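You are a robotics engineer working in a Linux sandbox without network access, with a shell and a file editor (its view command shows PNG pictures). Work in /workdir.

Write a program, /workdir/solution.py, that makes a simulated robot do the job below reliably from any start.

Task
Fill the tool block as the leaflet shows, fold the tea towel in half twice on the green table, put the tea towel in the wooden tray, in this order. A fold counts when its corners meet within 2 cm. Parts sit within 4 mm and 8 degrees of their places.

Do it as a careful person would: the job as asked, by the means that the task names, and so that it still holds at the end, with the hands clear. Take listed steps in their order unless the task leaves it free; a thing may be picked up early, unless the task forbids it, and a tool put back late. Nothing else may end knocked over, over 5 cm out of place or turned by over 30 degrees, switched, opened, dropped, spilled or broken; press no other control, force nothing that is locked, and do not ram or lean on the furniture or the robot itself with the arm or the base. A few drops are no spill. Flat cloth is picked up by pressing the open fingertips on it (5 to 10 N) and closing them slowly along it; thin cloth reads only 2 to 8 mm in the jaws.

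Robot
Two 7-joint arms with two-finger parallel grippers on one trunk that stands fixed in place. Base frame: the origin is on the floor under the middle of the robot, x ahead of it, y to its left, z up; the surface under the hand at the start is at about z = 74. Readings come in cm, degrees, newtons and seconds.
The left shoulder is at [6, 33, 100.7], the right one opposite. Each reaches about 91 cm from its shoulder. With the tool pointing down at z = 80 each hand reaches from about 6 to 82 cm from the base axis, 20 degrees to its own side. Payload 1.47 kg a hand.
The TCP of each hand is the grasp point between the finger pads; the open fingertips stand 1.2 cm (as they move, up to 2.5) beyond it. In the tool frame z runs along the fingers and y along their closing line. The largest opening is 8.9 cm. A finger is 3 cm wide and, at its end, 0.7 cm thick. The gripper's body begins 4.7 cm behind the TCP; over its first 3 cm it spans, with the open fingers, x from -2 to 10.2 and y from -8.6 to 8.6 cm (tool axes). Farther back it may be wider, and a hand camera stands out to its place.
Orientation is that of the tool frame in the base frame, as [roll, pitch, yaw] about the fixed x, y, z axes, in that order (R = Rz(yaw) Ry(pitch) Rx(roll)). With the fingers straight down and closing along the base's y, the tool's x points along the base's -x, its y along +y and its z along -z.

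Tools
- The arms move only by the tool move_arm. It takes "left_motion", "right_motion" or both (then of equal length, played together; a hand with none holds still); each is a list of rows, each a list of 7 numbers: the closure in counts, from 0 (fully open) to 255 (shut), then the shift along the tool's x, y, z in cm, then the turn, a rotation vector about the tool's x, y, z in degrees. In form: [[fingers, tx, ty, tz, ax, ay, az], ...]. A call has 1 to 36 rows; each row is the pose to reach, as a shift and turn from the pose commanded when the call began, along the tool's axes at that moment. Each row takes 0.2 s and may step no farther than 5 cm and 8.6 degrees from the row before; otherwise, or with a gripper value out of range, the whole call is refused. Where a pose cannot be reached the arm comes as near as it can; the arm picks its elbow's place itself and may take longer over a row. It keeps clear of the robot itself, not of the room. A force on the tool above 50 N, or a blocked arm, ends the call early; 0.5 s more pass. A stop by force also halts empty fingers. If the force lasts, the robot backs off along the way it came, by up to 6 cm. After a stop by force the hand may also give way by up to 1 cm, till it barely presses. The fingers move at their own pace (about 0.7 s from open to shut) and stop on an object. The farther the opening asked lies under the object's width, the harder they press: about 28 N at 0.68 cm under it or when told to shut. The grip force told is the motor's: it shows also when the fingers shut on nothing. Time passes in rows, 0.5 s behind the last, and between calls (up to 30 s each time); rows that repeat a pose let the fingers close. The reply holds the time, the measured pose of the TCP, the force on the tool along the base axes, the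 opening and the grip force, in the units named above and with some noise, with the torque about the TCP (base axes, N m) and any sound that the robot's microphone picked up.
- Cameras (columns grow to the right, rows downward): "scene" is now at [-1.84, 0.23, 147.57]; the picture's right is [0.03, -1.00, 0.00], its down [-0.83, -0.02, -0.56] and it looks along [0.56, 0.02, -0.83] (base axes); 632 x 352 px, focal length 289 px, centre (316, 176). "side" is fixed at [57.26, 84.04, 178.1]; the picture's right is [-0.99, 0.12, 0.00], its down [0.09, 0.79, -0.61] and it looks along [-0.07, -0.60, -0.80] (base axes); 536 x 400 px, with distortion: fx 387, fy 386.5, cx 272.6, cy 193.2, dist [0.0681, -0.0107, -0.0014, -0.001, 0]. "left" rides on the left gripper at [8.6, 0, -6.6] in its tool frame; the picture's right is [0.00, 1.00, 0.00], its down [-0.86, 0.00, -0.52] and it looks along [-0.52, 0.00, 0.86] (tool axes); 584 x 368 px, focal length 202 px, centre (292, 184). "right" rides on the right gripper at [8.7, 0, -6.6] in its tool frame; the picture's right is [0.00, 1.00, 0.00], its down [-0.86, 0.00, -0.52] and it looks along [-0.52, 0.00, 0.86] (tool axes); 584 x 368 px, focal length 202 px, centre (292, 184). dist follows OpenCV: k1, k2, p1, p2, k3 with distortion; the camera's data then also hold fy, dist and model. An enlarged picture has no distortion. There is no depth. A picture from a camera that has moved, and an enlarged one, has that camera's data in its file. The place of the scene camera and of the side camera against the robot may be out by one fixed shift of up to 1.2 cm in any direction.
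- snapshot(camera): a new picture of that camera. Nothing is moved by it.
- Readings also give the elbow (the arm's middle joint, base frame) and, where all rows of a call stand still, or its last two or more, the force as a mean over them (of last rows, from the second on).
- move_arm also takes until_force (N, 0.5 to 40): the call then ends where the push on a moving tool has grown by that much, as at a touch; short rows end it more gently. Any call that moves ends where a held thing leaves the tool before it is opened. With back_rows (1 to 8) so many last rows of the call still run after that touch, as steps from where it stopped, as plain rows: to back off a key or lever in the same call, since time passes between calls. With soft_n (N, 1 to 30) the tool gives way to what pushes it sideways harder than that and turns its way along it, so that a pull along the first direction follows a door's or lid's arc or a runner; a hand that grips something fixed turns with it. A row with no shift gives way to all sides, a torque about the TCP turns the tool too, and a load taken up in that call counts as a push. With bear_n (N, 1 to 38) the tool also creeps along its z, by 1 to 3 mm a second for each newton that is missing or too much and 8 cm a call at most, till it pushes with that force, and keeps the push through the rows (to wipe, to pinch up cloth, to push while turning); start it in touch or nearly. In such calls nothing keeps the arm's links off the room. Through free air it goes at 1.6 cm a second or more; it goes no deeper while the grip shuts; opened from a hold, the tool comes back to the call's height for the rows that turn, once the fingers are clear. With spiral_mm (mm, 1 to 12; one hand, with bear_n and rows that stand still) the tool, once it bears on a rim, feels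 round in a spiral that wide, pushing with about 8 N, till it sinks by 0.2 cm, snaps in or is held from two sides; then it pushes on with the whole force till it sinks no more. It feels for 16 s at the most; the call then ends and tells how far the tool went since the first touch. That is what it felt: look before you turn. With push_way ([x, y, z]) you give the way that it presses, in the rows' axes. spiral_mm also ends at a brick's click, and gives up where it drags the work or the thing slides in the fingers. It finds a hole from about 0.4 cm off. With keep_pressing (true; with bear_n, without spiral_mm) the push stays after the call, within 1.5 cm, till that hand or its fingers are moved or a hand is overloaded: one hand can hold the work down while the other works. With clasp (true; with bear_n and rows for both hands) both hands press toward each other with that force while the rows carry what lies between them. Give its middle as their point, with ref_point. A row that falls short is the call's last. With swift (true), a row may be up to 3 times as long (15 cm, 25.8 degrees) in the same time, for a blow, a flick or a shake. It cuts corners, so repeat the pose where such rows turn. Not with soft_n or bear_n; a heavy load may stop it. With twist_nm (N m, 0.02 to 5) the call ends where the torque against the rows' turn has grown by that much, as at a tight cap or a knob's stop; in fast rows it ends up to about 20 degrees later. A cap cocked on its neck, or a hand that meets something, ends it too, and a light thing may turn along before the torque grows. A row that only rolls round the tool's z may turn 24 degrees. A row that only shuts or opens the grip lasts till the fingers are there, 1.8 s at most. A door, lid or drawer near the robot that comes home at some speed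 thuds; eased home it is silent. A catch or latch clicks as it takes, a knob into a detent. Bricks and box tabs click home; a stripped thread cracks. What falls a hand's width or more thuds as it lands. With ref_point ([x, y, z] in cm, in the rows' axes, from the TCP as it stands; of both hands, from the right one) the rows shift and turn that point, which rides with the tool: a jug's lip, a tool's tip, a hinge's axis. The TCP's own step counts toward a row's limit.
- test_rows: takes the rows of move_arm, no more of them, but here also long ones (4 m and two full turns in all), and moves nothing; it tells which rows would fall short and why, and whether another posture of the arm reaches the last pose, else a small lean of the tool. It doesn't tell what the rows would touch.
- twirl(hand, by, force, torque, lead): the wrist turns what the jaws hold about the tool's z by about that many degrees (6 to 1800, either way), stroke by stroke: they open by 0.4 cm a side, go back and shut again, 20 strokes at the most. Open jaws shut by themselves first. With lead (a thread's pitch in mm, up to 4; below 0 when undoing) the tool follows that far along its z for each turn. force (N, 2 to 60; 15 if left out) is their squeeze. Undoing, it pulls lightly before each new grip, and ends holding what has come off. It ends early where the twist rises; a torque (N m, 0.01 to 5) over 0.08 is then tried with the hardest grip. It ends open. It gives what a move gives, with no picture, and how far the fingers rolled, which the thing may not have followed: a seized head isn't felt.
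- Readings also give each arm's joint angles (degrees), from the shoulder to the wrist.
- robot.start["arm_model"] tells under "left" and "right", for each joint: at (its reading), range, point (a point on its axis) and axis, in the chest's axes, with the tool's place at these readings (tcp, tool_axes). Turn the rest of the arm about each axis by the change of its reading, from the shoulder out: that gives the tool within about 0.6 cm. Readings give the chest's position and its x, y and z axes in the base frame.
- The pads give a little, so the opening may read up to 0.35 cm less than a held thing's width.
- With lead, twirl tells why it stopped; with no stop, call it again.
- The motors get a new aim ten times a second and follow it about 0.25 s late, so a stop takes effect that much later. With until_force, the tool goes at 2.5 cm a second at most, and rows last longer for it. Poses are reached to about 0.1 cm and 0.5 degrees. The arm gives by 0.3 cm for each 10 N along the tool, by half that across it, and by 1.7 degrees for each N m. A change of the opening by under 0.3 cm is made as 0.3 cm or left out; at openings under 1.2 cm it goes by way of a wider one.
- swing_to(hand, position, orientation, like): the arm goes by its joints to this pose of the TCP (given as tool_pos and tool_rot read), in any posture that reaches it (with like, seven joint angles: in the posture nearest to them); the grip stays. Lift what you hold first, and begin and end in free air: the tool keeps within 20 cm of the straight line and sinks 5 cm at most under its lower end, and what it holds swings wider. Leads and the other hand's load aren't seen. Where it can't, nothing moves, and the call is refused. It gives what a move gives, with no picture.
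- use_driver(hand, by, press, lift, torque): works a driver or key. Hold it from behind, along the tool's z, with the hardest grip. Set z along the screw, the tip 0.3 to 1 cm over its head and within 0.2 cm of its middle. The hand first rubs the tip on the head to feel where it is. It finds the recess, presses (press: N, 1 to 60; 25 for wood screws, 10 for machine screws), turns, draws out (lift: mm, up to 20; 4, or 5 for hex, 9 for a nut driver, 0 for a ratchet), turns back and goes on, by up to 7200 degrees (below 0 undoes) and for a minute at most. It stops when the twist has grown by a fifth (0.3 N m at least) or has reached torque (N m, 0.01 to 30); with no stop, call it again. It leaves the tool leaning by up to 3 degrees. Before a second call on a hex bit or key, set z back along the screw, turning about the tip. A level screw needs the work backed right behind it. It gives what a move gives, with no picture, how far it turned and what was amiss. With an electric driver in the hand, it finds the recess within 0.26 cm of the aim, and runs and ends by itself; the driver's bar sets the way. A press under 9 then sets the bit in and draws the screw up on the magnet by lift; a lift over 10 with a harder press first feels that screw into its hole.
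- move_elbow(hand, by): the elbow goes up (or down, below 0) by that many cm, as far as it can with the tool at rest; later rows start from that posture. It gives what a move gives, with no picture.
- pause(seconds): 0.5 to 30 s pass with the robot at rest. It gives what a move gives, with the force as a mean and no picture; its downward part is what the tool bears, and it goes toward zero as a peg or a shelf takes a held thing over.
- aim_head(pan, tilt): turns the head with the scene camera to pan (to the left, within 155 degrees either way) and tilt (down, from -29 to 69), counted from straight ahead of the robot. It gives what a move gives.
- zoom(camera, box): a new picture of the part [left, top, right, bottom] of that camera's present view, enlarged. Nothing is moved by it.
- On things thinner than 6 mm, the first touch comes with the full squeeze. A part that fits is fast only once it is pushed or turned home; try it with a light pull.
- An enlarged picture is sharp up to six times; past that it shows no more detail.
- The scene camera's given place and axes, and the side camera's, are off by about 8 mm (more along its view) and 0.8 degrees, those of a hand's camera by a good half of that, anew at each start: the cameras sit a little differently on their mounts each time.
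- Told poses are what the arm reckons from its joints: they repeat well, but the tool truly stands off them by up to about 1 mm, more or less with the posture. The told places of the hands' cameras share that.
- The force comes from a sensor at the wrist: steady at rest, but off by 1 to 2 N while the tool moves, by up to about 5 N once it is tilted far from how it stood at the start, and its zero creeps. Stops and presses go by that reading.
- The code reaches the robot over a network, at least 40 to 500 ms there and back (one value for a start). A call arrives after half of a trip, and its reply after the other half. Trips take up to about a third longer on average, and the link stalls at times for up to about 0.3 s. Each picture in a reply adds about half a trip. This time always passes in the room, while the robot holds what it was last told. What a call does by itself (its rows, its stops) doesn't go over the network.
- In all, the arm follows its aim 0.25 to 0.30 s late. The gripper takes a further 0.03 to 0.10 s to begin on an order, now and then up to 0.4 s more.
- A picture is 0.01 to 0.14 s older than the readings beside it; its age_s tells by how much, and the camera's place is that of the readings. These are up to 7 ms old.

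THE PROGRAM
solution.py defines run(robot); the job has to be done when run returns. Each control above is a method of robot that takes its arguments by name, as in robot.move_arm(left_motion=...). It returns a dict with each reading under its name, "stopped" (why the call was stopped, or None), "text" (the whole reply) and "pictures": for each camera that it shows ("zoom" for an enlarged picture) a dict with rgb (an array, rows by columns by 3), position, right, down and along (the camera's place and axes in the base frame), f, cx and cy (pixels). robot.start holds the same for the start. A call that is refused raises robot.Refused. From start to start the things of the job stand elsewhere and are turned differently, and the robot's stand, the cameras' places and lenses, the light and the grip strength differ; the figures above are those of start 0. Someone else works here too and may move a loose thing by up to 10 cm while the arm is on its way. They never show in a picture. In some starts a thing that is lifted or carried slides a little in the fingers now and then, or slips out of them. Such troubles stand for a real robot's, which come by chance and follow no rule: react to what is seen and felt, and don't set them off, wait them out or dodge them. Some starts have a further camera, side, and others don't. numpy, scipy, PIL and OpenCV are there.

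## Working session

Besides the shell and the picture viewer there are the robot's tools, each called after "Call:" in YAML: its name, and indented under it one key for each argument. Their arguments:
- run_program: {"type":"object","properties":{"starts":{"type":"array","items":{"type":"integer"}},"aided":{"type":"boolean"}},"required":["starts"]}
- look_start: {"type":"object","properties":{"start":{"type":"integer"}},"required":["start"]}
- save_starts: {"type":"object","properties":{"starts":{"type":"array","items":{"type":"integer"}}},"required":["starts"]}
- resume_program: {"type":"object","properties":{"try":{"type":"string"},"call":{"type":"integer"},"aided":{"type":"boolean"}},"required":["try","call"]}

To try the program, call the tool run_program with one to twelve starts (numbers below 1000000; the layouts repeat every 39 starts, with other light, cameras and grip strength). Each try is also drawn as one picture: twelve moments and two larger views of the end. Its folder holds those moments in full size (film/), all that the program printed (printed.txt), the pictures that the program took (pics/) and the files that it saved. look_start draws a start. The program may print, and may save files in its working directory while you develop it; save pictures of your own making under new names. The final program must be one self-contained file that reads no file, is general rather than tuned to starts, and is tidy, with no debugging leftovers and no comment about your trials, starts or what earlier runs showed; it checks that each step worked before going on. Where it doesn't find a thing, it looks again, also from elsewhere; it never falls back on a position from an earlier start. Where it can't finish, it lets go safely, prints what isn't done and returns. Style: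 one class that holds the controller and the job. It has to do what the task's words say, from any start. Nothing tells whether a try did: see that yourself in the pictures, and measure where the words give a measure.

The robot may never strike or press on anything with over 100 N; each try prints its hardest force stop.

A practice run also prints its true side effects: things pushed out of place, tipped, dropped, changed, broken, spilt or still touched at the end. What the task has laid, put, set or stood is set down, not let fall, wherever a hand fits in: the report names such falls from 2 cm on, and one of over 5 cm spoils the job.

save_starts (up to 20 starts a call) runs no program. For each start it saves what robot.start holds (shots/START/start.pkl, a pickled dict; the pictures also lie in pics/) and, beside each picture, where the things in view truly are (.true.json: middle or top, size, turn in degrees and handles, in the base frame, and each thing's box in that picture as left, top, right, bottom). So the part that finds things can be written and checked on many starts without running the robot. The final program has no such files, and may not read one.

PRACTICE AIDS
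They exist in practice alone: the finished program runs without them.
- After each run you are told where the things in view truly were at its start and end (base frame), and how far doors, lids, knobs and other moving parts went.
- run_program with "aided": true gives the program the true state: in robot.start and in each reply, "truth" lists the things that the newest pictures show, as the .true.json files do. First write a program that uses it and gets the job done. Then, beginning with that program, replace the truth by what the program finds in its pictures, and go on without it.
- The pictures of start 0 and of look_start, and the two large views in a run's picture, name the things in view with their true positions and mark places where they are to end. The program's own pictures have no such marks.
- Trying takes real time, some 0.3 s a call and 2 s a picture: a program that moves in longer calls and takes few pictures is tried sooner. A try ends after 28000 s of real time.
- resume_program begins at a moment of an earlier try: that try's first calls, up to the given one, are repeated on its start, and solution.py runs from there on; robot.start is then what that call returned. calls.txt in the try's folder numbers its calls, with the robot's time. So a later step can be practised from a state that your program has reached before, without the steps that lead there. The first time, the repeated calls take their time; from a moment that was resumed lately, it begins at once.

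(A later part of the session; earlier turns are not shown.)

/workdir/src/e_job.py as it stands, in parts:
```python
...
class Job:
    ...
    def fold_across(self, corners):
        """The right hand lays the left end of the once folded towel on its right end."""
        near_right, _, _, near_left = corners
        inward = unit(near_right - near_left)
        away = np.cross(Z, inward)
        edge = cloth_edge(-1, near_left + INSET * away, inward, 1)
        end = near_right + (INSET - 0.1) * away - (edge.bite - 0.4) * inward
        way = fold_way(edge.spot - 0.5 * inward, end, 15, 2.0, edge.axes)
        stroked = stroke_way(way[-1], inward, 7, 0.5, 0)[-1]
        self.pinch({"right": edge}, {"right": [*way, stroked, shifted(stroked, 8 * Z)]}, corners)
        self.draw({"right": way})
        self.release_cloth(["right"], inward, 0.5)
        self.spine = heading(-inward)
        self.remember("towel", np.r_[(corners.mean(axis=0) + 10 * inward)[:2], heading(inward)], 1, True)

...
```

```bash
cd /workdir && cat dev/shift.py dev/f1.py dev/f2.py dev/exp_t2.py; sed -n 80,200p dev/dbg.py; cat dev/x.sh dev/lg.sh
```

```text
import re,sys,glob,numpy as np
np.set_printoptions(precision=1,suppress=True,linewidth=200,floatmode='fixed')
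for r in sys.argv[1:]:
  for d in sorted(glob.glob(f'runs/{r}_*')):
    L=open(d+'/log.txt').read().split('\n')
    F=[l for l in L if 'folds 2' in l and 'MAX' in l]
    P=[l for l in L if ' pinch' in l]
    if len(F)<2: continue
    def tri(l): return np.array([[float(x) for x in g.split()] for g in re.findall(r'\[([^\]]*)\]',l.split('miss')[1])[:3]])
    a,b=tri(F[0]),tri(F[-1])
    print(d[5:], 'x',a[:,0],'->',b[:,0],' y',a[:,1],'->',b[:,1],'z',b[2,2],re.search(r'MAX (\S+)',F[0])[1],re.search(r'MAX (\S+)',F[-1])[1], P[-1].split('pinch')[1], 'n',len(P))
import re,sys,glob,numpy as np
def arrs(l): return [np.array([float(x) for x in g.split()]) for g in re.findall(r'\[([^\]p]*)\]',l)]
def f(v): return '('+' '.join(f'{x:.1f}'.replace('0.','.') for x in v)+')'
for r in sys.argv[1:]:
  for d in sorted(glob.glob(f'runs/{r}_*')):
    L=open(d+'/log.txt').read().split('\n')
    i=[k for k,l in enumerate(L) if 'drawn' in l]
    if not i: continue
    i=i[-1]; a=[l for l in L[:i] if 'folds 0' in l][-1]; b=[l for l in L[i:] if 'folds 1' in l][0]
    e=arrs(a)[1].reshape(4,2); yaw=np.degrees(-(e[2,0]+e[3,0]-e[0,0]-e[1,0])/80.6)
    print(d[5:8],int(d.split('start')[1])%39, 'err',f(e.ravel()),f'yaw {yaw:.1f}', 'drawn',f(arrs(L[i])[0]), 'miss',*map(f,arrs(b)[2:4]), 'err1', f(arrs(b)[1]))
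import re,sys,glob,numpy as np
np.set_printoptions(precision=1,suppress=True,linewidth=200,floatmode='fixed')
def tri(l,n=3): return np.array([[float(x) for x in g.split()] for g in re.findall(r'\[([^\]]*)\]',l.split('miss')[1])[:n]])
def f(v): return '('+' '.join(f'{x:.1f}'.replace('0.','.') for x in v)+')'
for r in sys.argv[1:]:
  for d in sorted(glob.glob(f'runs/{r}_*')):
    try: L=open(d+'/log.txt').read().split('\n')
    except: continue
    for i,l in enumerate(L):
        if 'folds 1' in l and 'miss' in l:
            rest=[x for x in L[i+1:] if ' pinch' in x or 'towel folds' in x][:2]
            if len(rest)==2 and ' pinch' in rest[0] and 'MAX' in rest[1]:
                a=tri(l,2); b=tri(rest[1])
                print(d[5:8],d.split('start')[1], f(a[1]), rest[0].split('pinch')[1].replace('0.','.'), *map(f,b[1:]), re.search(r'MAX (\S+)',rest[1])[1])
def MAIN(s):
    for h in HANDS: s.calibrate(h)
    for h in HANDS: s.note_furniture(s.picture(h, s.robot.start['pictures'][h]), h)
    t = s.robot.T; tb = t['green table_top']['top']; B = t['tool block']; W = t['wooden tray_top']
    s.remember('near edge', tb[0] - 39, .1); s.remember('right edge', tb[1] - 59, .1); s.remember('block', np.array([*B['centre'][:2], B['yaw'], 0]), 1)
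    if 'tray' not in s.seen: s.remember('tray', np.array([*W['top'][:2], W['yaw'] + 90]), 100)
    if 'towel' not in s.seen: s.remember('towel', np.array([*t['tea towel']['centre'][:2], 90]), 100)
    s.put_towel_away()
    def note_block(s, pic, hand):
        r = super().note_block(pic, hand); t = s.robot.T.get('tool block')
        if s.load[hand] and (not r or not t or norm((s.where('block')[:2] - t['centre'][:2])) > 0.12): s.say(' block', r, s.where('block') - [*t['centre'][:2], t['yaw'], 0] if t else s.where('block'))
        return r
    def let_go(s, hand, opening):
        L = s.load[hand]; p, R = s.pose(hand)
        if L: s.say(' let go at', p + R @ L.foot - (s.seat(L.colour) if not L.aside else 0))
        super().let_go(hand, opening)
    def insert(s, hand, way):
        c = s.load[hand].colour; super().insert(hand, way); t = s.robot.T.get('tool block')
        if c in s.seated: s.say(' seated', s.err(c, s.seat(c), Z), f"dyaw {wrap(s.tr(c)['yaw'] - t['yaw'], 180):.0f}" if t and c in TOOLS else '')
    def look_from(s, *a):
        if s.seated or s.failures: s.say(' look', a[0], np.array(a[1:]).round(), s.missing())
        return super().look_from(*a)
    def swing(s, hand, pose, posture):
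        super().swing(hand, pose, posture); s.say(' swing', hand, np.degrees(s.joints(hand)[0] - posture).round())
    def tc(s): return np.array(s.robot.T['tea towel']['own_corners']) if 'tea towel' in s.robot.T else None
    def look_at_towel(s):
        c = super().look_at_towel(); t = s.tc(); n = folds_of(c, 9)
        msg = f'towel folds {n} sides {np.linalg.norm(c - np.roll(c, -1, axis=0), axis=1).round(1)}'
        if t is not None:
            if n == 0: msg += f' err {(c - t)[:, :2].ravel().round(1)}'
            elif n == 1: msg += f' err {(c - t)[[0, 3], :2].ravel().round(1)} miss {t[1] - t[0]} {t[2] - t[3]}'
            W = s.robot.T['wooden tray_top']
            if n == 2:
                d = t[0] - s.robot.T['tea towel']['centre']; F = turn(Z, heading(d) + 126)
                msg += f' miss {(t[1] - t[0]) @ F} {(t[2] - t[0]) @ F} {(t[3] - t[0]) @ F} MAX {max(norm(a - b) for a in t for b in t):.2f}'
            if n == 2: msg += f" top {s.robot.T['tea towel'].get('top_z', 0) - TABLE:.1f} tray err {wrap(s.where('tray') - [*W['top'][:2], W['yaw'] + 90], 180).round(1)} off {((s.robot.T['tea towel']['centre'] - np.array(W['top'])) @ turn(Z, W['yaw'] + 90))[:2].round(1)}"
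        s.say(msg); return c
    def pinch(s, edges, *a):
        try: super().pinch(edges, *a)
        finally: s.say(' pinch', [], [s.width(h) for h in edges])
    def draw(s, ways, step=1.5):
        t = s.tc(); super().draw(ways, step)
        if t is not None and len(ways) == 2 and len(ways['right']) == 1: s.say(' drawn', (s.tc() - t)[[0, 3], :2].ravel(), f"{s.pose('right')[0][0] - s.p0:.1f}")
    def move_tray(s, c): s.robot.busy = ('wooden tray',); s.say(' tray', c.round(1)); super().move_tray(c)
    def draw_aside(s, c, f): s.say(' aside', f, round(s.lack_of_room(c, f), 1)); super().draw_aside(c, f)
    def fold_lengthwise(s, c): s.p0 = c[1][0] - 4.6; super().fold_lengthwise(c)
def run(robot):
    job = Dev(Spy(robot)); t0 = time.time()
    try:
        MAIN(job)
    except Exception:
        log(traceback.format_exc())
    job.say('END', f'real {time.time() - t0:.0f}', 'cpu', round(time.process_time()))
    pickle.dump(job.robot.recs, open('recs.pkl', 'wb'))
def MAIN(job): job.run()
#!/bin/bash
python dev/build.py dev/dbg.py dev/exp_h.py dev/exp_$1.py "V=dict($2)" dev/resume.py >/dev/null
#!/bin/bash
# compact log view: lg.sh dir [from-call] [to-call]
grep -v -e t-shirt -e 'as much as was asked' $1/log.txt | awk -v a=${2:-0} -v b=${3:-99999} '{ if (match($0,/\[[0-9]+/)==1 || match($0,/^   \[[0-9]+/)==1) { s=$0; sub(/^ *\[/,"",s); n=s+0 } if (n>=a && n<=b) print }' | sed -E 's/ +/ /g; s/\[ /[/g; s/ \]/]/g; s/ p[0-9]+ t[0-9]+\]/]/; s/truth moved/TM/; s/little //; s/([ \[-])0\./\1./g'
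```

```bash
cd /workdir && python dev/shift.py 071; python dev/f1.py 071; python dev/f2.py 071; ls runs | tail -30; cat runs/072_start27304/printed.txt; ls runs/072_start27304
```

```text
071_start27302 x [-0.1 -1.1 -0.3] -> [ 0.0 -0.4  0.2]  y [ 0.4 -0.7 -1.0] -> [ 0.2 -0.1  0.3] z 1.2 1.79 1.25  [] [0.8] n 4
071_start27307 x [-0.0 -0.8  0.0] -> [ 0.2 -0.1  0.3]  y [ 0.3 -1.0 -1.2] -> [ 0.1 -0.2  0.2] z 1.3 1.92 1.36  [] [0.79] n 3
071_start27309 x [ 0.1 -0.6 -0.1] -> [0.2 0.4 0.9]  y [ 0.4 -0.8 -0.1] -> [ 0.1 -0.1  0.7] z 1.2 1.40 1.67  [] [0.8] n 3
071_start27312 x [ 0.2 -1.3  0.1] -> [ 0.2 -1.4 -0.8]  y [ 0.3 -1.1 -1.6] -> [ 0.3 -0.4  0.4] z 1.1 2.16 1.76  [] [0.76] n 5
071_start27316 x [ 0.1 -1.1  0.1] -> [ 0.2 -0.4  0.4]  y [ 0.3 -1.1 -1.6] -> [ 0.1 -0.4 -0.2] z 1.2 2.10 1.27  [] [0.76] n 3
071_start27318 x [ 0.1 -0.8 -0.4] -> [ 0.3 -0.7 -0.6]  y [ 0.4 -1.2 -1.0] -> [ 0.7 -0.9 -0.4] z 1.2 1.82 1.81  [] [0.68] n 3
071_start27322 x [ 0.3 -0.9  0.3] -> [ 0.3 -0.2  0.8]  y [ 0.2 -1.1 -1.7] -> [ 0.1 -0.2 -0.3] z 0.8 2.03 1.17  [] [0.71] n 4
071_start27325 x [ 0.1 -0.8 -0.3] -> [ 0.2 -0.1  0.3]  y [ 0.5 -0.8  0.1] -> [0.3 0.0 1.2] z 1.1 1.58 1.63  [] [0.67] n 3
071_start27326 x [ 0.2 -1.1 -0.1] -> [ 0.4 -0.1  0.8]  y [ 0.2 -1.1 -1.6] -> [ 0.0 -0.5 -0.5] z 0.9 1.91 1.29  [] [1.16] n 3
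071_start27330 x [-0.0 -0.9 -0.6] -> [ 0.1 -0.7 -0.9]  y [ 0.4 -1.0 -0.2] -> [ 0.3 -0.5  0.5] z 1.0 1.66 1.41  [] [0.73] n 3
071_start27331 x [ 0.0 -0.4 -0.3] -> [ 0.1 -0.3 -0.4]  y [ 0.5 -0.9  0.1] -> [0.4 0.6 1.4] z 1.0 1.46 1.75  [] [0.76] n 3
071_start27337 x [ 0.3 -1.0 -0.7] -> [ 0.4 -0.6 -0.4]  y [ 0.3 -0.8  0.1] -> [0.2 0.1 0.8] z 1.1 1.64 1.42  [] [0.68] n 3
071 2 err (-.2 .3 -.3 .4 -.1 -.1 .0 -.0) yaw -0.3 drawn (.8 .2 1.1 .2) miss (.0 .4 .8) (-.6 -.3 .3) err1 (-.1 .3 -.4 -.2)
071 7 err (.1 .4 .0 .6 .0 .0 -.1 -.1) yaw 0.1 drawn (2.9 -.1 2.8 -.1) miss (.0 .3 .5) (-.7 -.3 .3) err1 (-.0 .5 -.5 -.0)
071 9 err (.2 .5 .2 .4 .3 .2 .3 -.0) yaw -0.1 drawn (1.2 .1 1.1 .1) miss (.2 .4 .8) (-.7 -.3 .5) err1 (.2 .5 -.3 -.1)
071 12 err (-.2 .4 -.3 .0 -.1 -.5 .4 -.3) yaw -0.6 drawn (.6 .4 1.2 .3) miss (.3 .4 .7) (-1.1 -.4 .5) err1 (-.1 .3 -.8 -.5)
071 16 err (.0 .3 -.0 .5 -.1 -.2 .1 -.2) yaw -0.0 drawn (.9 .0 .9 .0) miss (.2 .3 .7) (-.6 -.3 .2) err1 (-.1 .3 -.6 -.1)
071 18 err (-.2 .6 -.3 .6 -.2 -.1 -.3 -.1) yaw -0.0 drawn (7.0 -.5 7.3 -.6) miss (.2 .4 .8) (-.5 -.2 .4) err1 (-.3 .6 -.5 .2)
071 22 err (-.1 .1 -.2 .1 .1 -.4 .2 -.3) yaw -0.4 drawn (.7 .6 1.5 .4) miss (.3 .2 .7) (-1.1 -.5 .4) err1 (-.0 .2 -.7 -.2)
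071 25 err (.0 .5 .2 .3 .1 -.1 .2 .0) yaw -0.1 drawn (1.1 -.1 1.2 -.1) miss (.0 .5 .6) (-.7 -.3 .4) err1 (-.1 .3 -.3 -.0)
071 26 err (-.1 .5 -.1 .3 .2 -.3 .1 -.1) yaw -0.4 drawn (4.2 .2 4.5 .1) miss (.4 .3 .8) (-.7 -.4 .3) err1 (-.1 .3 -.5 -.2)
071 30 err (-.0 .4 .0 .0 .3 -.4 .2 -.2) yaw -0.4 drawn (1.9 .0 2.0 .0) miss (.1 .5 .9) (-.4 -.1 .6) err1 (-.0 .2 -.1 -.2)
071 31 err (.1 .6 -.1 .6 .1 .1 -.1 -.2) yaw -0.0 drawn (6.0 .2 5.9 .2) miss (.1 .5 .5) (-.3 -.2 .3) err1 (.1 .4 -.0 .1)
071 37 err (.0 .5 -.0 .4 .3 -.0 .1 -.2) yaw -0.3 drawn (6.5 -.2 6.9 -.2) miss (.3 .3 .8) (-.5 -.3 .3) err1 (-.0 .5 .1 -.1)
071 27302 (-.6 -.3 .3)  [] [.72] (-1.1 -.7 .3) (-.3 -1.0 1.2) 1.79
071 27307 (-.7 -.3 .3)  [] [.72] (-.8 -1.0 .3) (.0 -1.2 1.4) 1.92
071 27309 (-.7 -.3 .5)  [] [.72] (-.6 -.8 .4) (-.1 -.1 1.2) 1.40
071 27312 (-1.1 -.4 .5)  [] [.65] (-1.3 -1.1 .0) (.1 -1.6 1.1) 2.16
071 27316 (-.6 -.3 .2)  [] [.68] (-1.1 -1.1 .1) (.1 -1.6 1.0) 2.10
071 27318 (-.5 -.2 .4)  [] [.72] (-.8 -1.2 .0) (-.4 -1.0 1.2) 1.82
071 27322 (-1.1 -.5 .4)  [] [.71] (-.9 -1.1 .3) (.3 -1.7 .9) 2.03
071 27325 (-.7 -.3 .4)  [] [.75] (-.8 -.8 .3) (-.3 .1 1.3) 1.58
071 27326 (-.7 -.4 .3)  [] [.8] (-1.1 -1.1 .1) (-.1 -1.6 .6) 1.91
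071 27330 (-.4 -.1 .6)  [] [.73] (-.9 -1.0 .2) (-.6 -.2 1.0) 1.66
071 27331 (-.3 -.2 .3)  [] [.73] (-.4 -.9 .3) (-.3 .1 1.3) 1.46
071 27337 (-.5 -.3 .3)  [] [.68] (-1.0 -.8 .3) (-.7 .1 1.1) 1.64
066_start23430
066_start23433
067_start23430
068_start23418
069_start23400
070_start23400
071_start27302
071_start27307
071_start27309
071_start27312
071_start27316
071_start27318
071_start27322
071_start27325
071_start27326
071_start27330
071_start27331
071_start27337
072_start27300
072_start27301
072_start27303
072_start27304
072_start27305
072_start27306
072_start27308
072_start27310
072_start27311
072_start27313
072_start27314
072_start27315
The job is done.
calls.txt
film
film.png
pics
printed.txt
solution.py
```

```bash
cd /workdir && sed -i 's/(edge.bite - 0.4) \* inward/(edge.bite - 0.55) * inward/' src/e_job.py && grep -n "edge.bite - 0.55" src/e_job.py && cp solution.py /tmp/solution_072.py && python dev/build.py dev/dbg.py
```

```text
875:        end = near_right + (INSET - 0.1) * away - (edge.bite - 0.55) * inward
2239 lines
```

Call:
run_program:
  starts: [27317,27319,27320,27321,27323,27324,27327,27328,27329,27332,27333,27334]
  aided: true

```text
start 27317: the program ran to its end; ended at 663 s after 326 calls; force stops 0; side effects: none; picture: runs/073_start27317/film.png
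truly, at the start (base frame, cm): tool block middle [60.4, 34.0, 76.0], turned 89.0 degrees; little spade middle [41.3, 24.9, 74.7], turned 177.0 degrees; little rake middle [29.7, 31.9, 74.7], turned -178.0 degrees; little tamper middle [47.7, 32.5, 74.7], turned 180.0 degrees; little brush middle [35.5, 21.5, 74.7], turned -180.0 degrees; little dibber middle [51.8, 24.8, 74.7], turned -178.0 degrees; gravel vial middle [63.9, -0.8, 77.0], turned -85.0 degrees; sand vial middle [77.4, -2.9, 77.0], turned -58.0 degrees; charcoal vial middle [64.5, -13.1, 77.0], turned 17.0 degrees; chalk vial middle [76.5, 9.6, 77.0], turned 17.0 degrees; bark vial middle [69.5, 9.4, 77.0], turned 97.0 degrees; tea towel middle [42.7, -6.4, 74.1], its own corners [[26.8, -26.0, 74.1], [54.9, -27.7, 74.1], [57.9, 12.4, 74.1], [29.8, 14.1, 74.1]], 100% lying open; green table top [66.5, -5.0, 74.0], turned 90.0 degrees; wooden tray top [48.5, -48.0, 74.5], turned 84.0 degrees; wooden tray middle [48.5, -48.0, 75.4], turned -96.0 degrees
truly, at the end (base frame, cm): tool block middle [60.4, 34.0, 76.0], turned 90.0 degrees; little spade middle [57.7, 24.6, 82.4], turned 90.0 degrees; little rake middle [57.8, 29.4, 81.9], turned 90.0 degrees; little tamper middle [57.8, 34.0, 81.9], turned 90.0 degrees; little brush middle [57.8, 38.8, 82.2], turned 89.0 degrees; little dibber middle [57.8, 43.5, 82.3], turned 89.0 degrees; gravel vial middle [62.2, 24.6, 79.4], turned -54.0 degrees; sand vial middle [62.2, 29.4, 79.4], turned -31.0 degrees; charcoal vial middle [62.2, 34.0, 79.4], turned -126.0 degrees; chalk vial middle [62.2, 38.8, 79.4], turned -148.0 degrees; bark vial middle [62.4, 43.4, 79.4], turned 117.0 degrees; tea towel middle [48.0, -47.7, 74.9], its own corners [[55.8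, -56.3, 74.6], [55.5, -56.2, 74.8], [56.1, -56.6, 74.9], [55.2, -56.3, 75.6]], 27% lying open; green table top [66.5, -5.0, 74.0], turned 90.0 degrees; wooden tray top [48.3, -47.6, 74.5], turned 85.0 degrees; wooden tray middle [48.3, -47.6, 75.4], turned -95.0 degrees; folded yellow t-shirt middle [51.5, 71.8, 77.1], turned -89.0 degrees

start 27319: the program ran to its end; ended at 666 s after 335 calls; force stops 0; side effects: none; picture: runs/073_start27319/film.png
truly, at the start (base frame, cm): tool block middle [56.0, 37.7, 76.0], turned 77.0 degrees; little spade middle [35.4, 29.0, 74.7], turned 179.0 degrees; little rake middle [26.1, 29.4, 74.7], turned 173.0 degrees; little tamper middle [39.7, 33.1, 74.7], turned 177.0 degrees; little brush middle [31.4, 27.9, 74.7], turned 177.0 degrees; little dibber middle [44.8, 30.7, 74.7], turned 171.0 degrees; gravel vial middle [59.6, 6.3, 77.0], turned -90.0 degrees; sand vial middle [55.7, -17.0, 77.0], turned 14.0 degrees; charcoal vial middle [57.1, -10.1, 77.0], turned 66.0 degrees; chalk vial middle [69.0, -0.8, 77.0], turned -44.0 degrees; bark vial middle [59.9, -0.4, 77.0], turned -65.0 degrees; tea towel middle [37.8, -9.8, 74.1], its own corners [[23.0, -30.3, 74.1], [51.2, -30.4, 74.1], [51.9, 9.8, 74.1], [23.8, 10.0, 74.1]], 100% lying open; green table top [61.5, -5.0, 74.0], turned 90.0 degrees; wooden tray top [45.0, -46.7, 74.5], turned 107.0 degrees; tool block leaflet middle [77.7, 24.8, 87.3], turned -89.0 degrees
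truly, at the end (base frame, cm): tool block middle [56.1, 37.7, 76.0], turned 77.0 degrees; little spade middle [51.4, 29.1, 82.4], turned 77.0 degrees; little rake middle [52.5, 33.7, 81.9], turned 77.0 degrees; little tamper middle [53.6, 38.3, 81.9], turned 77.0 degrees; little brush middle [54.5, 42.8, 82.2], turned 78.0 degrees; little dibber middle [55.6, 47.5, 82.3], turned 77.0 degrees; gravel vial middle [55.8, 28.1, 79.4], turned -77.0 degrees; sand vial middle [56.7, 32.8, 79.4], turned -133.0 degrees; charcoal vial middle [57.8, 37.3, 79.4], turned 93.0 degrees; chalk vial middle [58.9, 41.8, 79.4], turned -94.0 degrees; bark vial middle [60.0, 46.4, 79.4], turned -45.0 degrees; tea towel middle [44.8, -47.1, 74.9], its own corners [[56.1, -51.2, 74.6], [55.8, -51.2, 74.8], [55.9, -51.1, 74.9], [55.2, -50.9, 75.7]], 27% lying open; green table top [61.5, -5.0, 74.0], turned 90.0 degrees; wooden tray top [45.5, -47.1, 74.5], turned 107.0 degrees; wooden tray middle [45.5, -47.1, 75.4], turned -73.0 degrees; folded yellow t-shirt middle [46.5, 71.8, 77.1], turned -89.0 degrees

start 27320: the program ran to its end; ended at 705 s after 369 calls; force stops 0; side effects: none; picture: runs/073_start27320/film.png
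truly, at the start (base frame, cm): tool block middle [61.4, 24.6, 76.0], turned 84.0 degrees; little spade middle [41.0, 26.5, 74.7], turned -178.0 degrees; little rake middle [31.6, 33.0, 74.7], turned 178.0 degrees; little tamper middle [44.9, 27.8, 74.7], turned 179.0 degrees; little brush middle [36.5, 26.6, 74.7], turned 173.0 degrees; little dibber middle [49.4, 30.4, 74.7], turned -172.0 degrees; gravel vial middle [63.1, -22.4, 77.0], turned 131.0 degrees; sand vial middle [81.7, -12.6, 77.0], turned 106.0 degrees; charcoal vial middle [82.1, -3.5, 77.0], turned 7.0 degrees; chalk vial middle [72.7, -5.9, 77.0], turned -99.0 degrees; bark vial middle [64.4, 4.9, 77.0], turned 21.0 degrees; tea towel middle [43.7, -7.2, 74.1], its own corners [[29.6, -28.2, 74.1], [57.7, -27.4, 74.1], [57.1, 12.9, 74.1], [29.0, 12.1, 74.1]], 100% lying open; green table top [66.5, -5.0, 74.0], turned 90.0 degrees; wooden tray top [52.9, -44.5, 74.5], turned 73.0 degrees; wooden tray middle [52.9, -44.5, 75.4], turned -107.0 degrees
truly, at the end (base frame, cm): tool block middle [61.5, 24.6, 76.0], turned 84.0 degrees; little spade middle [57.8, 15.5, 82.4], turned 83.0 degrees; little rake middle [58.4, 20.2, 81.9], turned 83.0 degrees; little tamper middle [58.9, 24.9, 81.9], turned 84.0 degrees; little brush middle [59.3, 29.5, 82.2], turned 83.0 degrees; little dibber middle [59.9, 34.1, 82.3], turned 83.0 degrees; gravel vial middle [62.3, 15.0, 79.4], turned 173.0 degrees; sand vial middle [62.8, 19.7, 79.4], turned 130.0 degrees; charcoal vial middle [63.2, 24.3, 79.4], turned 24.0 degrees; chalk vial middle [63.8, 29.0, 79.4], turned -75.0 degrees; bark vial middle [64.3, 33.7, 79.4], turned 39.0 degrees; tea towel middle [52.3, -44.9, 74.9], its own corners [[59.6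, -54.4, 74.6], [59.5, -54.1, 74.8], [59.2, -54.4, 74.9], [58.4, -54.1, 75.6]], 27% lying open; green table top [66.5, -5.0, 74.0], turned 90.0 degrees; wooden tray top [53.2, -45.2, 74.5], turned 72.0 degrees; wooden tray middle [53.2, -45.2, 75.4], turned -108.0 degrees; folded yellow t-shirt middle [51.5, 71.8, 77.1], turned -89.0 degrees

start 27321: the program ran to its end; ended at 847 s after 338 calls; force stops 0; side effects: none; picture: runs/073_start27321/film.png
truly, at the start (base frame, cm): tool block middle [58.6, 27.5, 76.0], turned -85.0 degrees; little spade middle [40.1, 30.1, 74.7], turned -177.0 degrees; little rake middle [30.9, 32.2, 74.7], turned -178.0 degrees; little tamper middle [45.3, 31.7, 74.7], turned 179.0 degrees; little brush middle [36.1, 26.4, 74.7], turned -180.0 degrees; little dibber middle [49.4, 26.8, 74.7], turned -177.0 degrees; gravel vial middle [72.2, 6.2, 77.0], turned -147.0 degrees; sand vial middle [66.0, 3.1, 77.0], turned -88.0 degrees; charcoal vial middle [72.3, -1.3, 77.0], turned 81.0 degrees; chalk vial middle [62.8, -9.8, 77.0], turned 0.0 degrees; bark vial middle [65.4, -2.4, 77.0], turned -53.0 degrees; tea towel middle [44.7, -8.4, 74.1], its own corners [[29.9, -28.8, 74.1], [58.0, -29.1, 74.1], [58.9, 11.2, 74.1], [30.7, 11.4, 74.1]], 100% lying open; green table top [66.5, -5.0, 74.0], turned 90.0 degrees; wooden tray top [56.5, -43.7, 74.5], turned 86.0 degrees; wooden tray middle [56.5, -43.7, 75.4], turned -94.0 degrees
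truly, at the end (base frame, cm): tool block middle [58.7, 27.5, 76.0], turned -85.0 degrees; little spade middle [60.4, 37.1, 82.4], turned 95.0 degrees; little rake middle [60.9, 32.4, 81.9], turned 95.0 degrees; little tamper middle [61.3, 27.7, 81.9], turned 96.0 degrees; little brush middle [61.7, 23.0, 82.2], turned 96.0 degrees; little dibber middle [62.2, 18.4, 82.3], turned 77.0 degrees; gravel vial middle [56.1, 36.7, 79.4], turned -104.0 degrees; sand vial middle [56.5, 32.0, 79.4], turned -19.0 degrees; charcoal vial middle [57.0, 27.3, 79.4], turned 114.0 degrees; chalk vial middle [55.3, -10.7, 75.6], turned -89.0 degrees; bark vial middle [57.8, 18.0, 79.4], turned -20.0 degrees; tea towel middle [44.7, -8.4, 74.1], its own corners [[29.9, -28.8, 74.1], [58.0, -29.1, 74.1], [58.9, 11.2, 74.1], [30.7, 11.4, 74.1]], 100% lying open; green table top [66.5, -5.0, 74.0], turned 90.0 degrees; wooden tray top [56.5, -43.7, 74.5], turned 86.0 degrees; wooden tray middle [56.5, -43.7, 75.4], turned -94.0 degrees; folded yellow t-shirt middle [51.5, 71.8, 77.1], turned -89.0 degrees

start 27323: the program ran to its end; ended at 619 s after 315 calls; force stops 0; side effects: none; picture: runs/073_start27323/film.png
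truly, at the start (base frame, cm): tool block middle [55.6, 31.7, 76.0], turned -95.0 degrees; little spade middle [35.8, 26.8, 74.7], turned -176.0 degrees; little rake middle [25.6, 26.9, 74.7], turned 180.0 degrees; little tamper middle [40.6, 25.8, 74.7], turned -176.0 degrees; little brush middle [31.4, 27.9, 74.7], turned 178.0 degrees; little dibber middle [46.1, 25.6, 74.7], turned -168.0 degrees; gravel vial middle [56.3, 11.1, 77.0], turned 80.0 degrees; sand vial middle [40.4, 15.3, 77.0], turned 16.0 degrees; charcoal vial middle [65.2, -18.4, 77.0], turned 141.0 degrees; chalk vial middle [60.9, -6.2, 77.0], turned 23.0 degrees; bark vial middle [71.8, 2.0, 77.0], turned 17.0 degrees; tea towel middle [38.1, -9.1, 74.1], its own corners [[23.7, -29.8, 74.1], [51.8, -29.5, 74.1], [51.9, 10.8, 74.1], [23.7, 10.4, 74.1]], 100% lying open; green table top [61.5, -5.0, 74.0], turned 90.0 degrees; wooden tray top [47.6, -49.1, 74.5], turned 101.0 degrees; tool block leaflet middle [76.3, 30.0, 87.3], turned -91.0 degrees
truly, at the end (base frame, cm): tool block middle [55.7, 31.7, 76.0], turned -95.0 degrees; little spade middle [59.1, 40.9, 82.4], turned 85.0 degrees; little rake middle [58.6, 36.2, 81.9], turned 84.0 degrees; little tamper middle [58.2, 31.4, 81.9], turned 84.0 degrees; little brush middle [57.8, 26.7, 82.2], turned 84.0 degrees; little dibber middle [57.4, 22.1, 82.3], turned 85.0 degrees; gravel vial middle [54.8, 41.2, 79.4], turned 98.0 degrees; sand vial middle [54.4, 36.6, 79.4], turned 38.0 degrees; charcoal vial middle [53.9, 31.9, 79.4], turned 176.0 degrees; chalk vial middle [53.5, 27.3, 79.4], turned 53.0 degrees; bark vial middle [53.1, 22.5, 79.4], turned -3.0 degrees; tea towel middle [46.8, -48.2, 74.9], its own corners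 [[57.2, -53.5, 74.6], [57.0, -53.2, 74.8], [57.3, -54.0, 74.9], [57.1, -53.2, 75.7]], 27% lying open; green table top [61.5, -5.0, 74.0], turned 90.0 degrees; wooden tray top [47.5, -48.8, 74.5], turned 102.0 degrees; wooden tray middle [47.5, -48.8, 75.4], turned -78.0 degrees; folded yellow t-shirt middle [46.5, 71.8, 77.1], turned -89.0 degrees

start 27324: the program ran to its end; ended at 640 s after 314 calls; force stops 0; side effects: none; picture: runs/073_start27324/film.png
truly, at the start (base frame, cm): tool block middle [61.9, 22.9, 76.0], turned -79.0 degrees; little spade middle [41.1, 11.7, 74.8], turned -176.0 degrees; little rake middle [31.7, 11.2, 74.7], turned 179.0 degrees; little tamper middle [46.8, 18.2, 74.7], turned -178.0 degrees; little brush middle [36.7, 14.1, 74.7], turned -179.0 degrees; little dibber middle [51.6, 11.8, 74.7], turned 174.0 degrees; gravel vial middle [70.2, -10.3, 77.0], turned -22.0 degrees; sand vial middle [67.9, -26.7, 77.0], turned 50.0 degrees; charcoal vial middle [80.6, -14.1, 77.0], turned -168.0 degrees; chalk vial middle [61.5, -12.8, 77.0], turned -104.0 degrees; bark vial middle [64.9, -5.7, 77.0], turned 171.0 degrees; tea towel middle [44.0, -15.7, 74.1], its own corners [[29.1, -36.1, 74.1], [57.2, -36.4, 74.1], [58.2, 3.8, 74.1], [30.1, 4.0, 74.4]], 100% lying open; green table top [66.5, -15.0, 74.0], turned 90.0 degrees; wooden tray top [55.4, -55.7, 74.5], turned 71.0 degrees
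truly, at the end (base frame, cm): tool block middle [61.9, 22.9, 76.0], turned -79.0 degrees; little spade middle [62.6, 32.7, 82.4], turned 101.0 degrees; little rake middle [63.5, 28.1, 81.9], turned 102.0 degrees; little tamper middle [64.4, 23.4, 81.9], turned 102.0 degrees; little brush middle [65.3, 18.8, 82.2], turned 102.0 degrees; little dibber middle [66.3, 14.3, 82.3], turned 101.0 degrees; gravel vial middle [58.3, 31.8, 79.4], turned 24.0 degrees; sand vial middle [59.3, 27.1, 79.4], turned 105.0 degrees; charcoal vial middle [60.1, 22.5, 79.4], turned -128.0 degrees; chalk vial middle [61.1, 18.0, 79.4], turned -52.0 degrees; bark vial middle [62.0, 13.4, 79.4], turned -144.0 degrees; tea towel middle [55.0, -55.1, 74.9], its own corners [[60.8, -65.4, 74.6], [60.8, -65.1, 74.8], [60.8, -65.3, 74.9], [60.7, -64.8, 75.8]], 27% lying open; green table top [66.5, -15.0, 74.0], turned 90.0 degrees; wooden tray top [55.1, -55.3, 74.5], turned 72.0 degrees; wooden tray middle [55.1, -55.3, 75.4], turned -108.0 degrees; folded yellow t-shirt middle [51.5, 61.8, 77.1], turned -89.0 degrees

start 27327: the program ran to its end; ended at 666 s after 316 calls; force stops 0; side effects: none; picture: runs/073_start27327/film.png
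truly, at the start (base frame, cm): tool block middle [60.2, 38.3, 76.0], turned -94.0 degrees; little spade middle [41.0, 39.7, 74.7], turned -174.0 degrees; little rake middle [30.5, 37.5, 74.7], turned 177.0 degrees; little tamper middle [46.6, 40.3, 74.7], turned -178.0 degrees; little brush middle [35.7, 38.1, 74.7], turned 179.0 degrees; little dibber middle [50.1, 30.8, 74.7], turned 179.0 degrees; gravel vial middle [68.3, -14.9, 77.0], turned 43.0 degrees; sand vial middle [43.4, 24.3, 77.0], turned 86.0 degrees; charcoal vial middle [67.3, 6.4, 77.0], turned 7.0 degrees; chalk vial middle [66.8, -2.9, 77.0], turned 134.0 degrees; bark vial middle [69.7, 19.7, 77.0], turned 60.0 degrees; tea towel middle [44.3, 0.8, 74.1], its own corners [[28.7, -19.1, 74.1], [56.8, -20.3, 74.1], [59.2, 19.9, 74.1], [31.1, 21.1, 74.1]], 100% lying open; green table top [66.5, 5.0, 74.0], turned 90.0 degrees; wooden tray top [51.2, -36.1, 74.5], turned 61.0 degrees; wooden tray middle [51.2, -36.1, 75.4], turned -119.0 degrees
truly, at the end (base frame, cm): tool block middle [60.2, 38.3, 76.0], turned -94.0 degrees; little spade middle [63.5, 47.5, 82.4], turned 86.0 degrees; little rake middle [63.2, 42.8, 81.9], turned 85.0 degrees; little tamper middle [62.8, 38.1, 81.9], turned 86.0 degrees; little brush middle [62.5, 33.4, 82.2], turned 85.0 degrees; little dibber middle [62.1, 28.8, 82.3], turned 86.0 degrees; gravel vial middle [59.2, 47.9, 79.4], turned 76.0 degrees; sand vial middle [58.8, 43.1, 79.4], turned 95.0 degrees; charcoal vial middle [58.5, 38.5, 79.4], turned 25.0 degrees; chalk vial middle [58.1, 33.7, 79.4], turned 160.0 degrees; bark vial middle [57.7, 29.1, 79.4], turned 68.0 degrees; tea towel middle [51.5, -36.6, 74.9], its own corners [[56.4, -47.5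, 74.6], [56.3, -47.3, 74.8], [56.5, -47.4, 74.9], [55.8, -46.6, 75.9]], 28% lying open; green table top [66.5, 5.0, 74.0], turned 90.0 degrees; wooden tray top [51.7, -36.8, 74.5], turned 61.0 degrees; wooden tray middle [51.7, -36.8, 75.4], turned -119.0 degrees

start 27328: the program ran to its end; ended at 603 s after 309 calls; force stops 0; side effects: none; picture: runs/073_start27328/film.png
truly, at the start (base frame, cm): tool block middle [54.7, 36.4, 76.0], turned 87.0 degrees; little spade middle [34.8, 31.3, 74.7], turned -178.0 degrees; little rake middle [25.3, 25.3, 74.7], turned -175.0 degrees; little tamper middle [39.1, 31.6, 74.7], turned 178.0 degrees; little brush middle [30.3, 31.1, 74.7], turned 179.0 degrees; little dibber middle [44.2, 34.0, 74.7], turned -176.0 degrees; gravel vial middle [55.7, 19.5, 77.0], turned -126.0 degrees; sand vial middle [57.0, -8.2, 77.0], turned 152.0 degrees; charcoal vial middle [77.1, 5.2, 77.0], turned 165.0 degrees; chalk vial middle [57.0, -2.1, 77.1], turned -64.0 degrees; bark vial middle [40.7, 20.3, 77.0], turned -8.0 degrees; tea towel middle [41.7, -4.6, 74.1], its own corners [[25.5, -24.0, 74.1], [53.6, -26.0, 74.1], [57.2, 13.9, 74.1], [29.2, 16.2, 74.1]], 100% lying open; green table top [61.5, 0.0, 74.0], turned 90.0 degrees; wooden tray top [47.4, -43.9, 74.5], turned 110.0 degrees
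truly, at the end (base frame, cm): tool block middle [54.8, 36.4, 76.0], turned 87.0 degrees; little spade middle [51.7, 27.2, 82.4], turned 87.0 degrees; little rake middle [51.9, 31.9, 81.9], turned 87.0 degrees; little tamper middle [52.2, 36.5, 81.9], turned 88.0 degrees; little brush middle [52.4, 41.3, 82.2], turned 88.0 degrees; little dibber middle [52.6, 45.9, 82.3], turned 87.0 degrees; gravel vial middle [56.1, 27.0, 79.4], turned -113.0 degrees; sand vial middle [56.4, 31.7, 79.4], turned -171.0 degrees; charcoal vial middle [56.5, 36.4, 79.4], turned 4.0 degrees; chalk vial middle [56.7, 41.0, 79.4], turned -30.0 degrees; bark vial middle [57.1, 45.7, 79.4], turned 9.0 degrees; tea towel middle [46.5, -43.5, 74.9], its own corners [[57.5, -46.6, 74.6], [57.2, -46.7, 74.8], [58.0, -47.3, 74.9], [57.5, -47.4, 75.6]], 28% lying open; green table top [61.5, 0.0, 74.0], turned 90.0 degrees; wooden tray top [46.9, -43.5, 74.5], turned 110.0 degrees; wooden tray middle [46.9, -43.5, 75.4], turned -70.0 degrees; folded yellow t-shirt middle [46.5, 76.8, 77.1], turned -89.0 degrees

start 27329: the program ran to its end; ended at 713 s after 316 calls; force stops 0; side effects: none; picture: runs/073_start27329/film.png
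truly, at the start (base frame, cm): tool block middle [59.0, 30.0, 76.0], turned -92.0 degrees; little spade middle [40.7, 26.6, 74.7], turned -180.0 degrees; little rake middle [30.5, 21.8, 74.7], turned 179.0 degrees; little tamper middle [45.6, 33.3, 74.7], turned -173.0 degrees; little brush middle [36.1, 27.0, 74.7], turned 173.0 degrees; little dibber middle [50.6, 28.5, 74.7], turned 179.0 degrees; gravel vial middle [70.7, 2.0, 77.0], turned -137.0 degrees; sand vial middle [37.8, 15.7, 77.0], turned 169.0 degrees; charcoal vial middle [64.4, -12.6, 77.0], turned 1.0 degrees; chalk vial middle [66.7, 9.0, 77.0], turned 70.0 degrees; bark vial middle [83.3, -4.4, 77.0], turned 76.0 degrees; tea towel middle [44.7, -8.4, 74.1], its own corners [[29.9, -28.8, 74.1], [58.0, -29.1, 74.1], [58.9, 11.2, 74.1], [30.7, 11.4, 74.1]], 100% lying open; green table top [66.5, -5.0, 74.0], turned 90.0 degrees; wooden tray top [51.2, -45.7, 74.5], turned 68.0 degrees; wooden tray middle [51.2, -45.7, 75.4], turned -112.0 degrees
truly, at the end (base frame, cm): tool block middle [59.1, 30.0, 76.0], turned -92.0 degrees; little spade middle [61.9, 39.3, 82.4], turned 88.0 degrees; little rake middle [61.8, 34.6, 81.9], turned 87.0 degrees; little tamper middle [61.6, 29.9, 81.9], turned 88.0 degrees; little brush middle [61.4, 25.2, 82.2], turned 88.0 degrees; little dibber middle [61.3, 20.5, 82.3], turned 88.0 degrees; gravel vial middle [57.7, 39.4, 79.4], turned -116.0 degrees; sand vial middle [57.5, 34.7, 79.4], turned -164.0 degrees; charcoal vial middle [57.3, 30.0, 79.4], turned 37.0 degrees; chalk vial middle [57.1, 25.4, 79.4], turned 90.0 degrees; bark vial middle [57.0, 20.7, 79.4], turned 99.0 degrees; tea towel middle [51.7, -45.4, 74.9], its own corners [[57.0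, -56.0, 74.6], [57.1, -55.7, 74.8], [57.1, -55.8, 74.9], [57.0, -55.2, 75.7]], 27% lying open; green table top [66.5, -5.0, 74.0], turned 90.0 degrees; wooden tray top [51.6, -45.8, 74.5], turned 68.0 degrees; wooden tray middle [51.6, -45.8, 75.4], turned -112.0 degrees; folded yellow t-shirt middle [51.5, 71.8, 77.1], turned -89.0 degrees

start 27332: the program ran to its end; ended at 715 s after 357 calls; force stops 0; side effects: none; picture: runs/073_start27332/film.png
truly, at the start (base frame, cm): tool block middle [67.3, 25.0, 76.0], turned -100.0 degrees; little spade middle [45.8, 22.3, 74.7], turned -177.0 degrees; little rake middle [35.5, 27.0, 74.7], turned 173.0 degrees; little tamper middle [50.5, 25.9, 74.7], turned 176.0 degrees; little brush middle [40.5, 26.9, 74.7], turned -178.0 degrees; little dibber middle [54.2, 23.8, 74.7], turned -179.0 degrees; gravel vial middle [47.9, 10.0, 77.0], turned -83.0 degrees; sand vial middle [85.4, -16.3, 77.0], turned 151.0 degrees; charcoal vial middle [75.9, -24.9, 77.0], turned 176.0 degrees; chalk vial middle [67.6, -4.9, 77.0], turned 145.0 degrees; bark vial middle [67.0, -10.9, 77.0], turned -115.0 degrees; tea towel middle [49.7, -13.4, 74.1], its own corners [[34.9, -33.8, 74.1], [63.0, -34.1, 74.1], [63.9, 6.2, 74.1], [35.7, 6.4, 74.1]], 100% lying open; green table top [71.5, -10.0, 74.0], turned 90.0 degrees; wooden tray top [50.5, -49.0, 74.5], turned 104.0 degrees; wooden tray middle [50.5, -49.0, 75.4], turned -76.0 degrees
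truly, at the end (base frame, cm): tool block middle [67.3, 25.0, 76.0], turned -100.0 degrees; little spade middle [71.4, 33.7, 82.4], turned 81.0 degrees; little rake middle [70.6, 29.1, 81.9], turned 79.0 degrees; little tamper middle [69.9, 24.6, 81.9], turned 80.0 degrees; little brush middle [69.1, 19.9, 82.2], turned 79.0 degrees; little dibber middle [68.3, 15.3, 82.3], turned 80.0 degrees; gravel vial middle [67.2, 34.5, 79.4], turned -65.0 degrees; sand vial middle [66.4, 29.9, 79.4], turned -163.0 degrees; charcoal vial middle [65.6, 25.3, 79.4], turned -132.0 degrees; chalk vial middle [64.8, 20.6, 79.4], turned 165.0 degrees; bark vial middle [64.1, 16.0, 79.4], turned -89.0 degrees; tea towel middle [50.3, -48.7, 74.9], its own corners [[61.1, -53.6, 74.6], [60.9, -53.4, 74.8], [61.0, -53.5, 74.9], [60.5, -53.4, 76.0]], 27% lying open; green table top [71.5, -10.0, 74.0], turned 90.0 degrees; wooden tray top [50.4, -48.7, 74.5], turned 105.0 degrees; wooden tray middle [50.4, -48.7, 75.4], turned -75.0 degrees; folded yellow t-shirt middle [56.5, 66.8, 77.1], turned -89.0 degrees

start 27333: the program ran to its end; ended at 623 s after 314 calls; force stops 0; side effects: none; picture: runs/073_start27333/film.png
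truly, at the start (base frame, cm): tool block middle [56.0, 39.9, 76.0], turned -100.0 degrees; little spade middle [35.7, 34.4, 74.7], turned 175.0 degrees; little rake middle [27.2, 32.8, 74.7], turned 179.0 degrees; little tamper middle [40.3, 38.9, 74.7], turned 179.0 degrees; little brush middle [31.2, 35.1, 74.7], turned -179.0 degrees; little dibber middle [44.5, 42.8, 74.7], turned -173.0 degrees; gravel vial middle [58.8, -2.3, 77.0], turned 80.0 degrees; sand vial middle [57.5, 7.6, 77.0], turned -68.0 degrees; charcoal vial middle [63.7, 14.4, 77.0], turned 44.0 degrees; chalk vial middle [59.4, 21.7, 77.0], turned -107.0 degrees; bark vial middle [64.0, 4.2, 77.0], turned 153.0 degrees; tea towel middle [39.9, 3.8, 74.1], its own corners [[24.9, -16.6, 74.1], [53.1, -16.9, 74.1], [54.2, 23.3, 74.1], [26.0, 23.7, 74.1]], 100% lying open; green table top [61.5, 5.0, 74.0], turned 90.0 degrees; wooden tray top [52.1, -38.8, 74.5], turned 104.0 degrees; tool block leaflet middle [82.6, 30.3, 87.3], turned -98.0 degrees
truly, at the end (base frame, cm): tool block middle [56.0, 39.9, 76.0], turned -100.0 degrees; little spade middle [60.1, 48.7, 82.4], turned 80.0 degrees; little rake middle [59.3, 44.1, 81.9], turned 80.0 degrees; little tamper middle [58.5, 39.5, 81.9], turned 80.0 degrees; little brush middle [57.7, 34.8, 82.2], turned 80.0 degrees; little dibber middle [56.9, 30.2, 82.3], turned 80.0 degrees; gravel vial middle [55.9, 49.4, 79.4], turned 104.0 degrees; sand vial middle [55.0, 44.7, 79.4], turned -51.0 degrees; charcoal vial middle [54.3, 40.2, 79.4], turned 53.0 degrees; chalk vial middle [53.5, 35.5, 79.4], turned -106.0 degrees; bark vial middle [52.7, 30.9, 79.4], turned 178.0 degrees; tea towel middle [51.0, -38.6, 74.9], its own corners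 [[62.1, -43.0, 74.6], [61.9, -42.9, 74.8], [61.9, -42.8, 74.9], [61.1, -42.8, 75.6]], 27% lying open; green table top [61.5, 5.0, 74.0], turned 90.0 degrees; wooden tray top [52.0, -38.8, 74.5], turned 104.0 degrees; wooden tray middle [52.0, -38.8, 75.4], turned -76.0 degrees; folded yellow t-shirt middle [46.5, 81.8, 77.1], turned -89.0 degrees

start 27334: the program ran to its end; ended at 860 s after 387 calls; force stops 0; side effects: none; picture: runs/073_start27334/film.png
truly, at the start (base frame, cm): tool block middle [65.9, 32.2, 76.0], turned 109.0 degrees; little spade middle [46.3, 25.1, 74.7], turned 178.0 degrees; little rake middle [36.3, 31.2, 74.7], turned 174.0 degrees; little tamper middle [50.6, 27.9, 74.7], turned 176.0 degrees; little brush middle [40.8, 24.5, 74.7], turned 178.0 degrees; little dibber middle [54.3, 28.2, 74.7], turned 178.0 degrees; gravel vial middle [76.1, 5.0, 77.0], turned -73.0 degrees; sand vial middle [83.4, -3.8, 77.0], turned -116.0 degrees; charcoal vial middle [70.3, 3.6, 77.0], turned 59.0 degrees; chalk vial middle [73.9, -19.2, 77.0], turned -122.0 degrees; bark vial middle [63.3, 13.9, 77.0], turned 174.0 degrees; tea towel middle [49.7, -8.4, 74.1], its own corners [[34.8, -28.9, 74.1], [63.0, -29.1, 74.1], [63.9, 11.2, 74.1], [35.7, 11.4, 74.1]], 100% lying open; green table top [71.5, -5.0, 74.0], turned 90.0 degrees; wooden tray top [56.6, -45.0, 74.5], turned 93.0 degrees
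truly, at the end (base frame, cm): tool block middle [66.0, 33.0, 76.0], turned 109.0 degrees; little spade middle [66.6, 23.2, 82.4], turned 109.0 degrees; little rake middle [65.0, 27.7, 81.9], turned 109.0 degrees; little tamper middle [63.5, 32.1, 81.9], turned 109.0 degrees; little brush middle [62.0, 36.6, 82.2], turned 109.0 degrees; little dibber middle [60.5, 41.0, 82.3], turned 109.0 degrees; gravel vial middle [70.8, 24.7, 79.4], turned -50.0 degrees; sand vial middle [69.3, 29.1, 79.4], turned -71.0 degrees; charcoal vial middle [67.8, 33.6, 79.4], turned 103.0 degrees; chalk vial middle [66.1, 38.0, 79.4], turned 119.0 degrees; bark vial middle [64.7, 42.5, 79.4], turned -148.0 degrees; tea towel middle [56.5, -45.5, 75.0], its own corners [[65.8, -52.1, 74.6], [65.5, -51.8, 74.8], [66.2, -53.0, 74.9], [65.8, -52.5, 75.8]], 28% lying open; green table top [71.5, -5.0, 74.0], turned 90.0 degrees; wooden tray top [57.4, -45.8, 74.5], turned 93.0 degrees; wooden tray middle [57.4, -45.8, 75.4], turned -87.0 degrees; folded yellow t-shirt middle [56.5, 71.8, 77.1], turned -89.0 degrees
```

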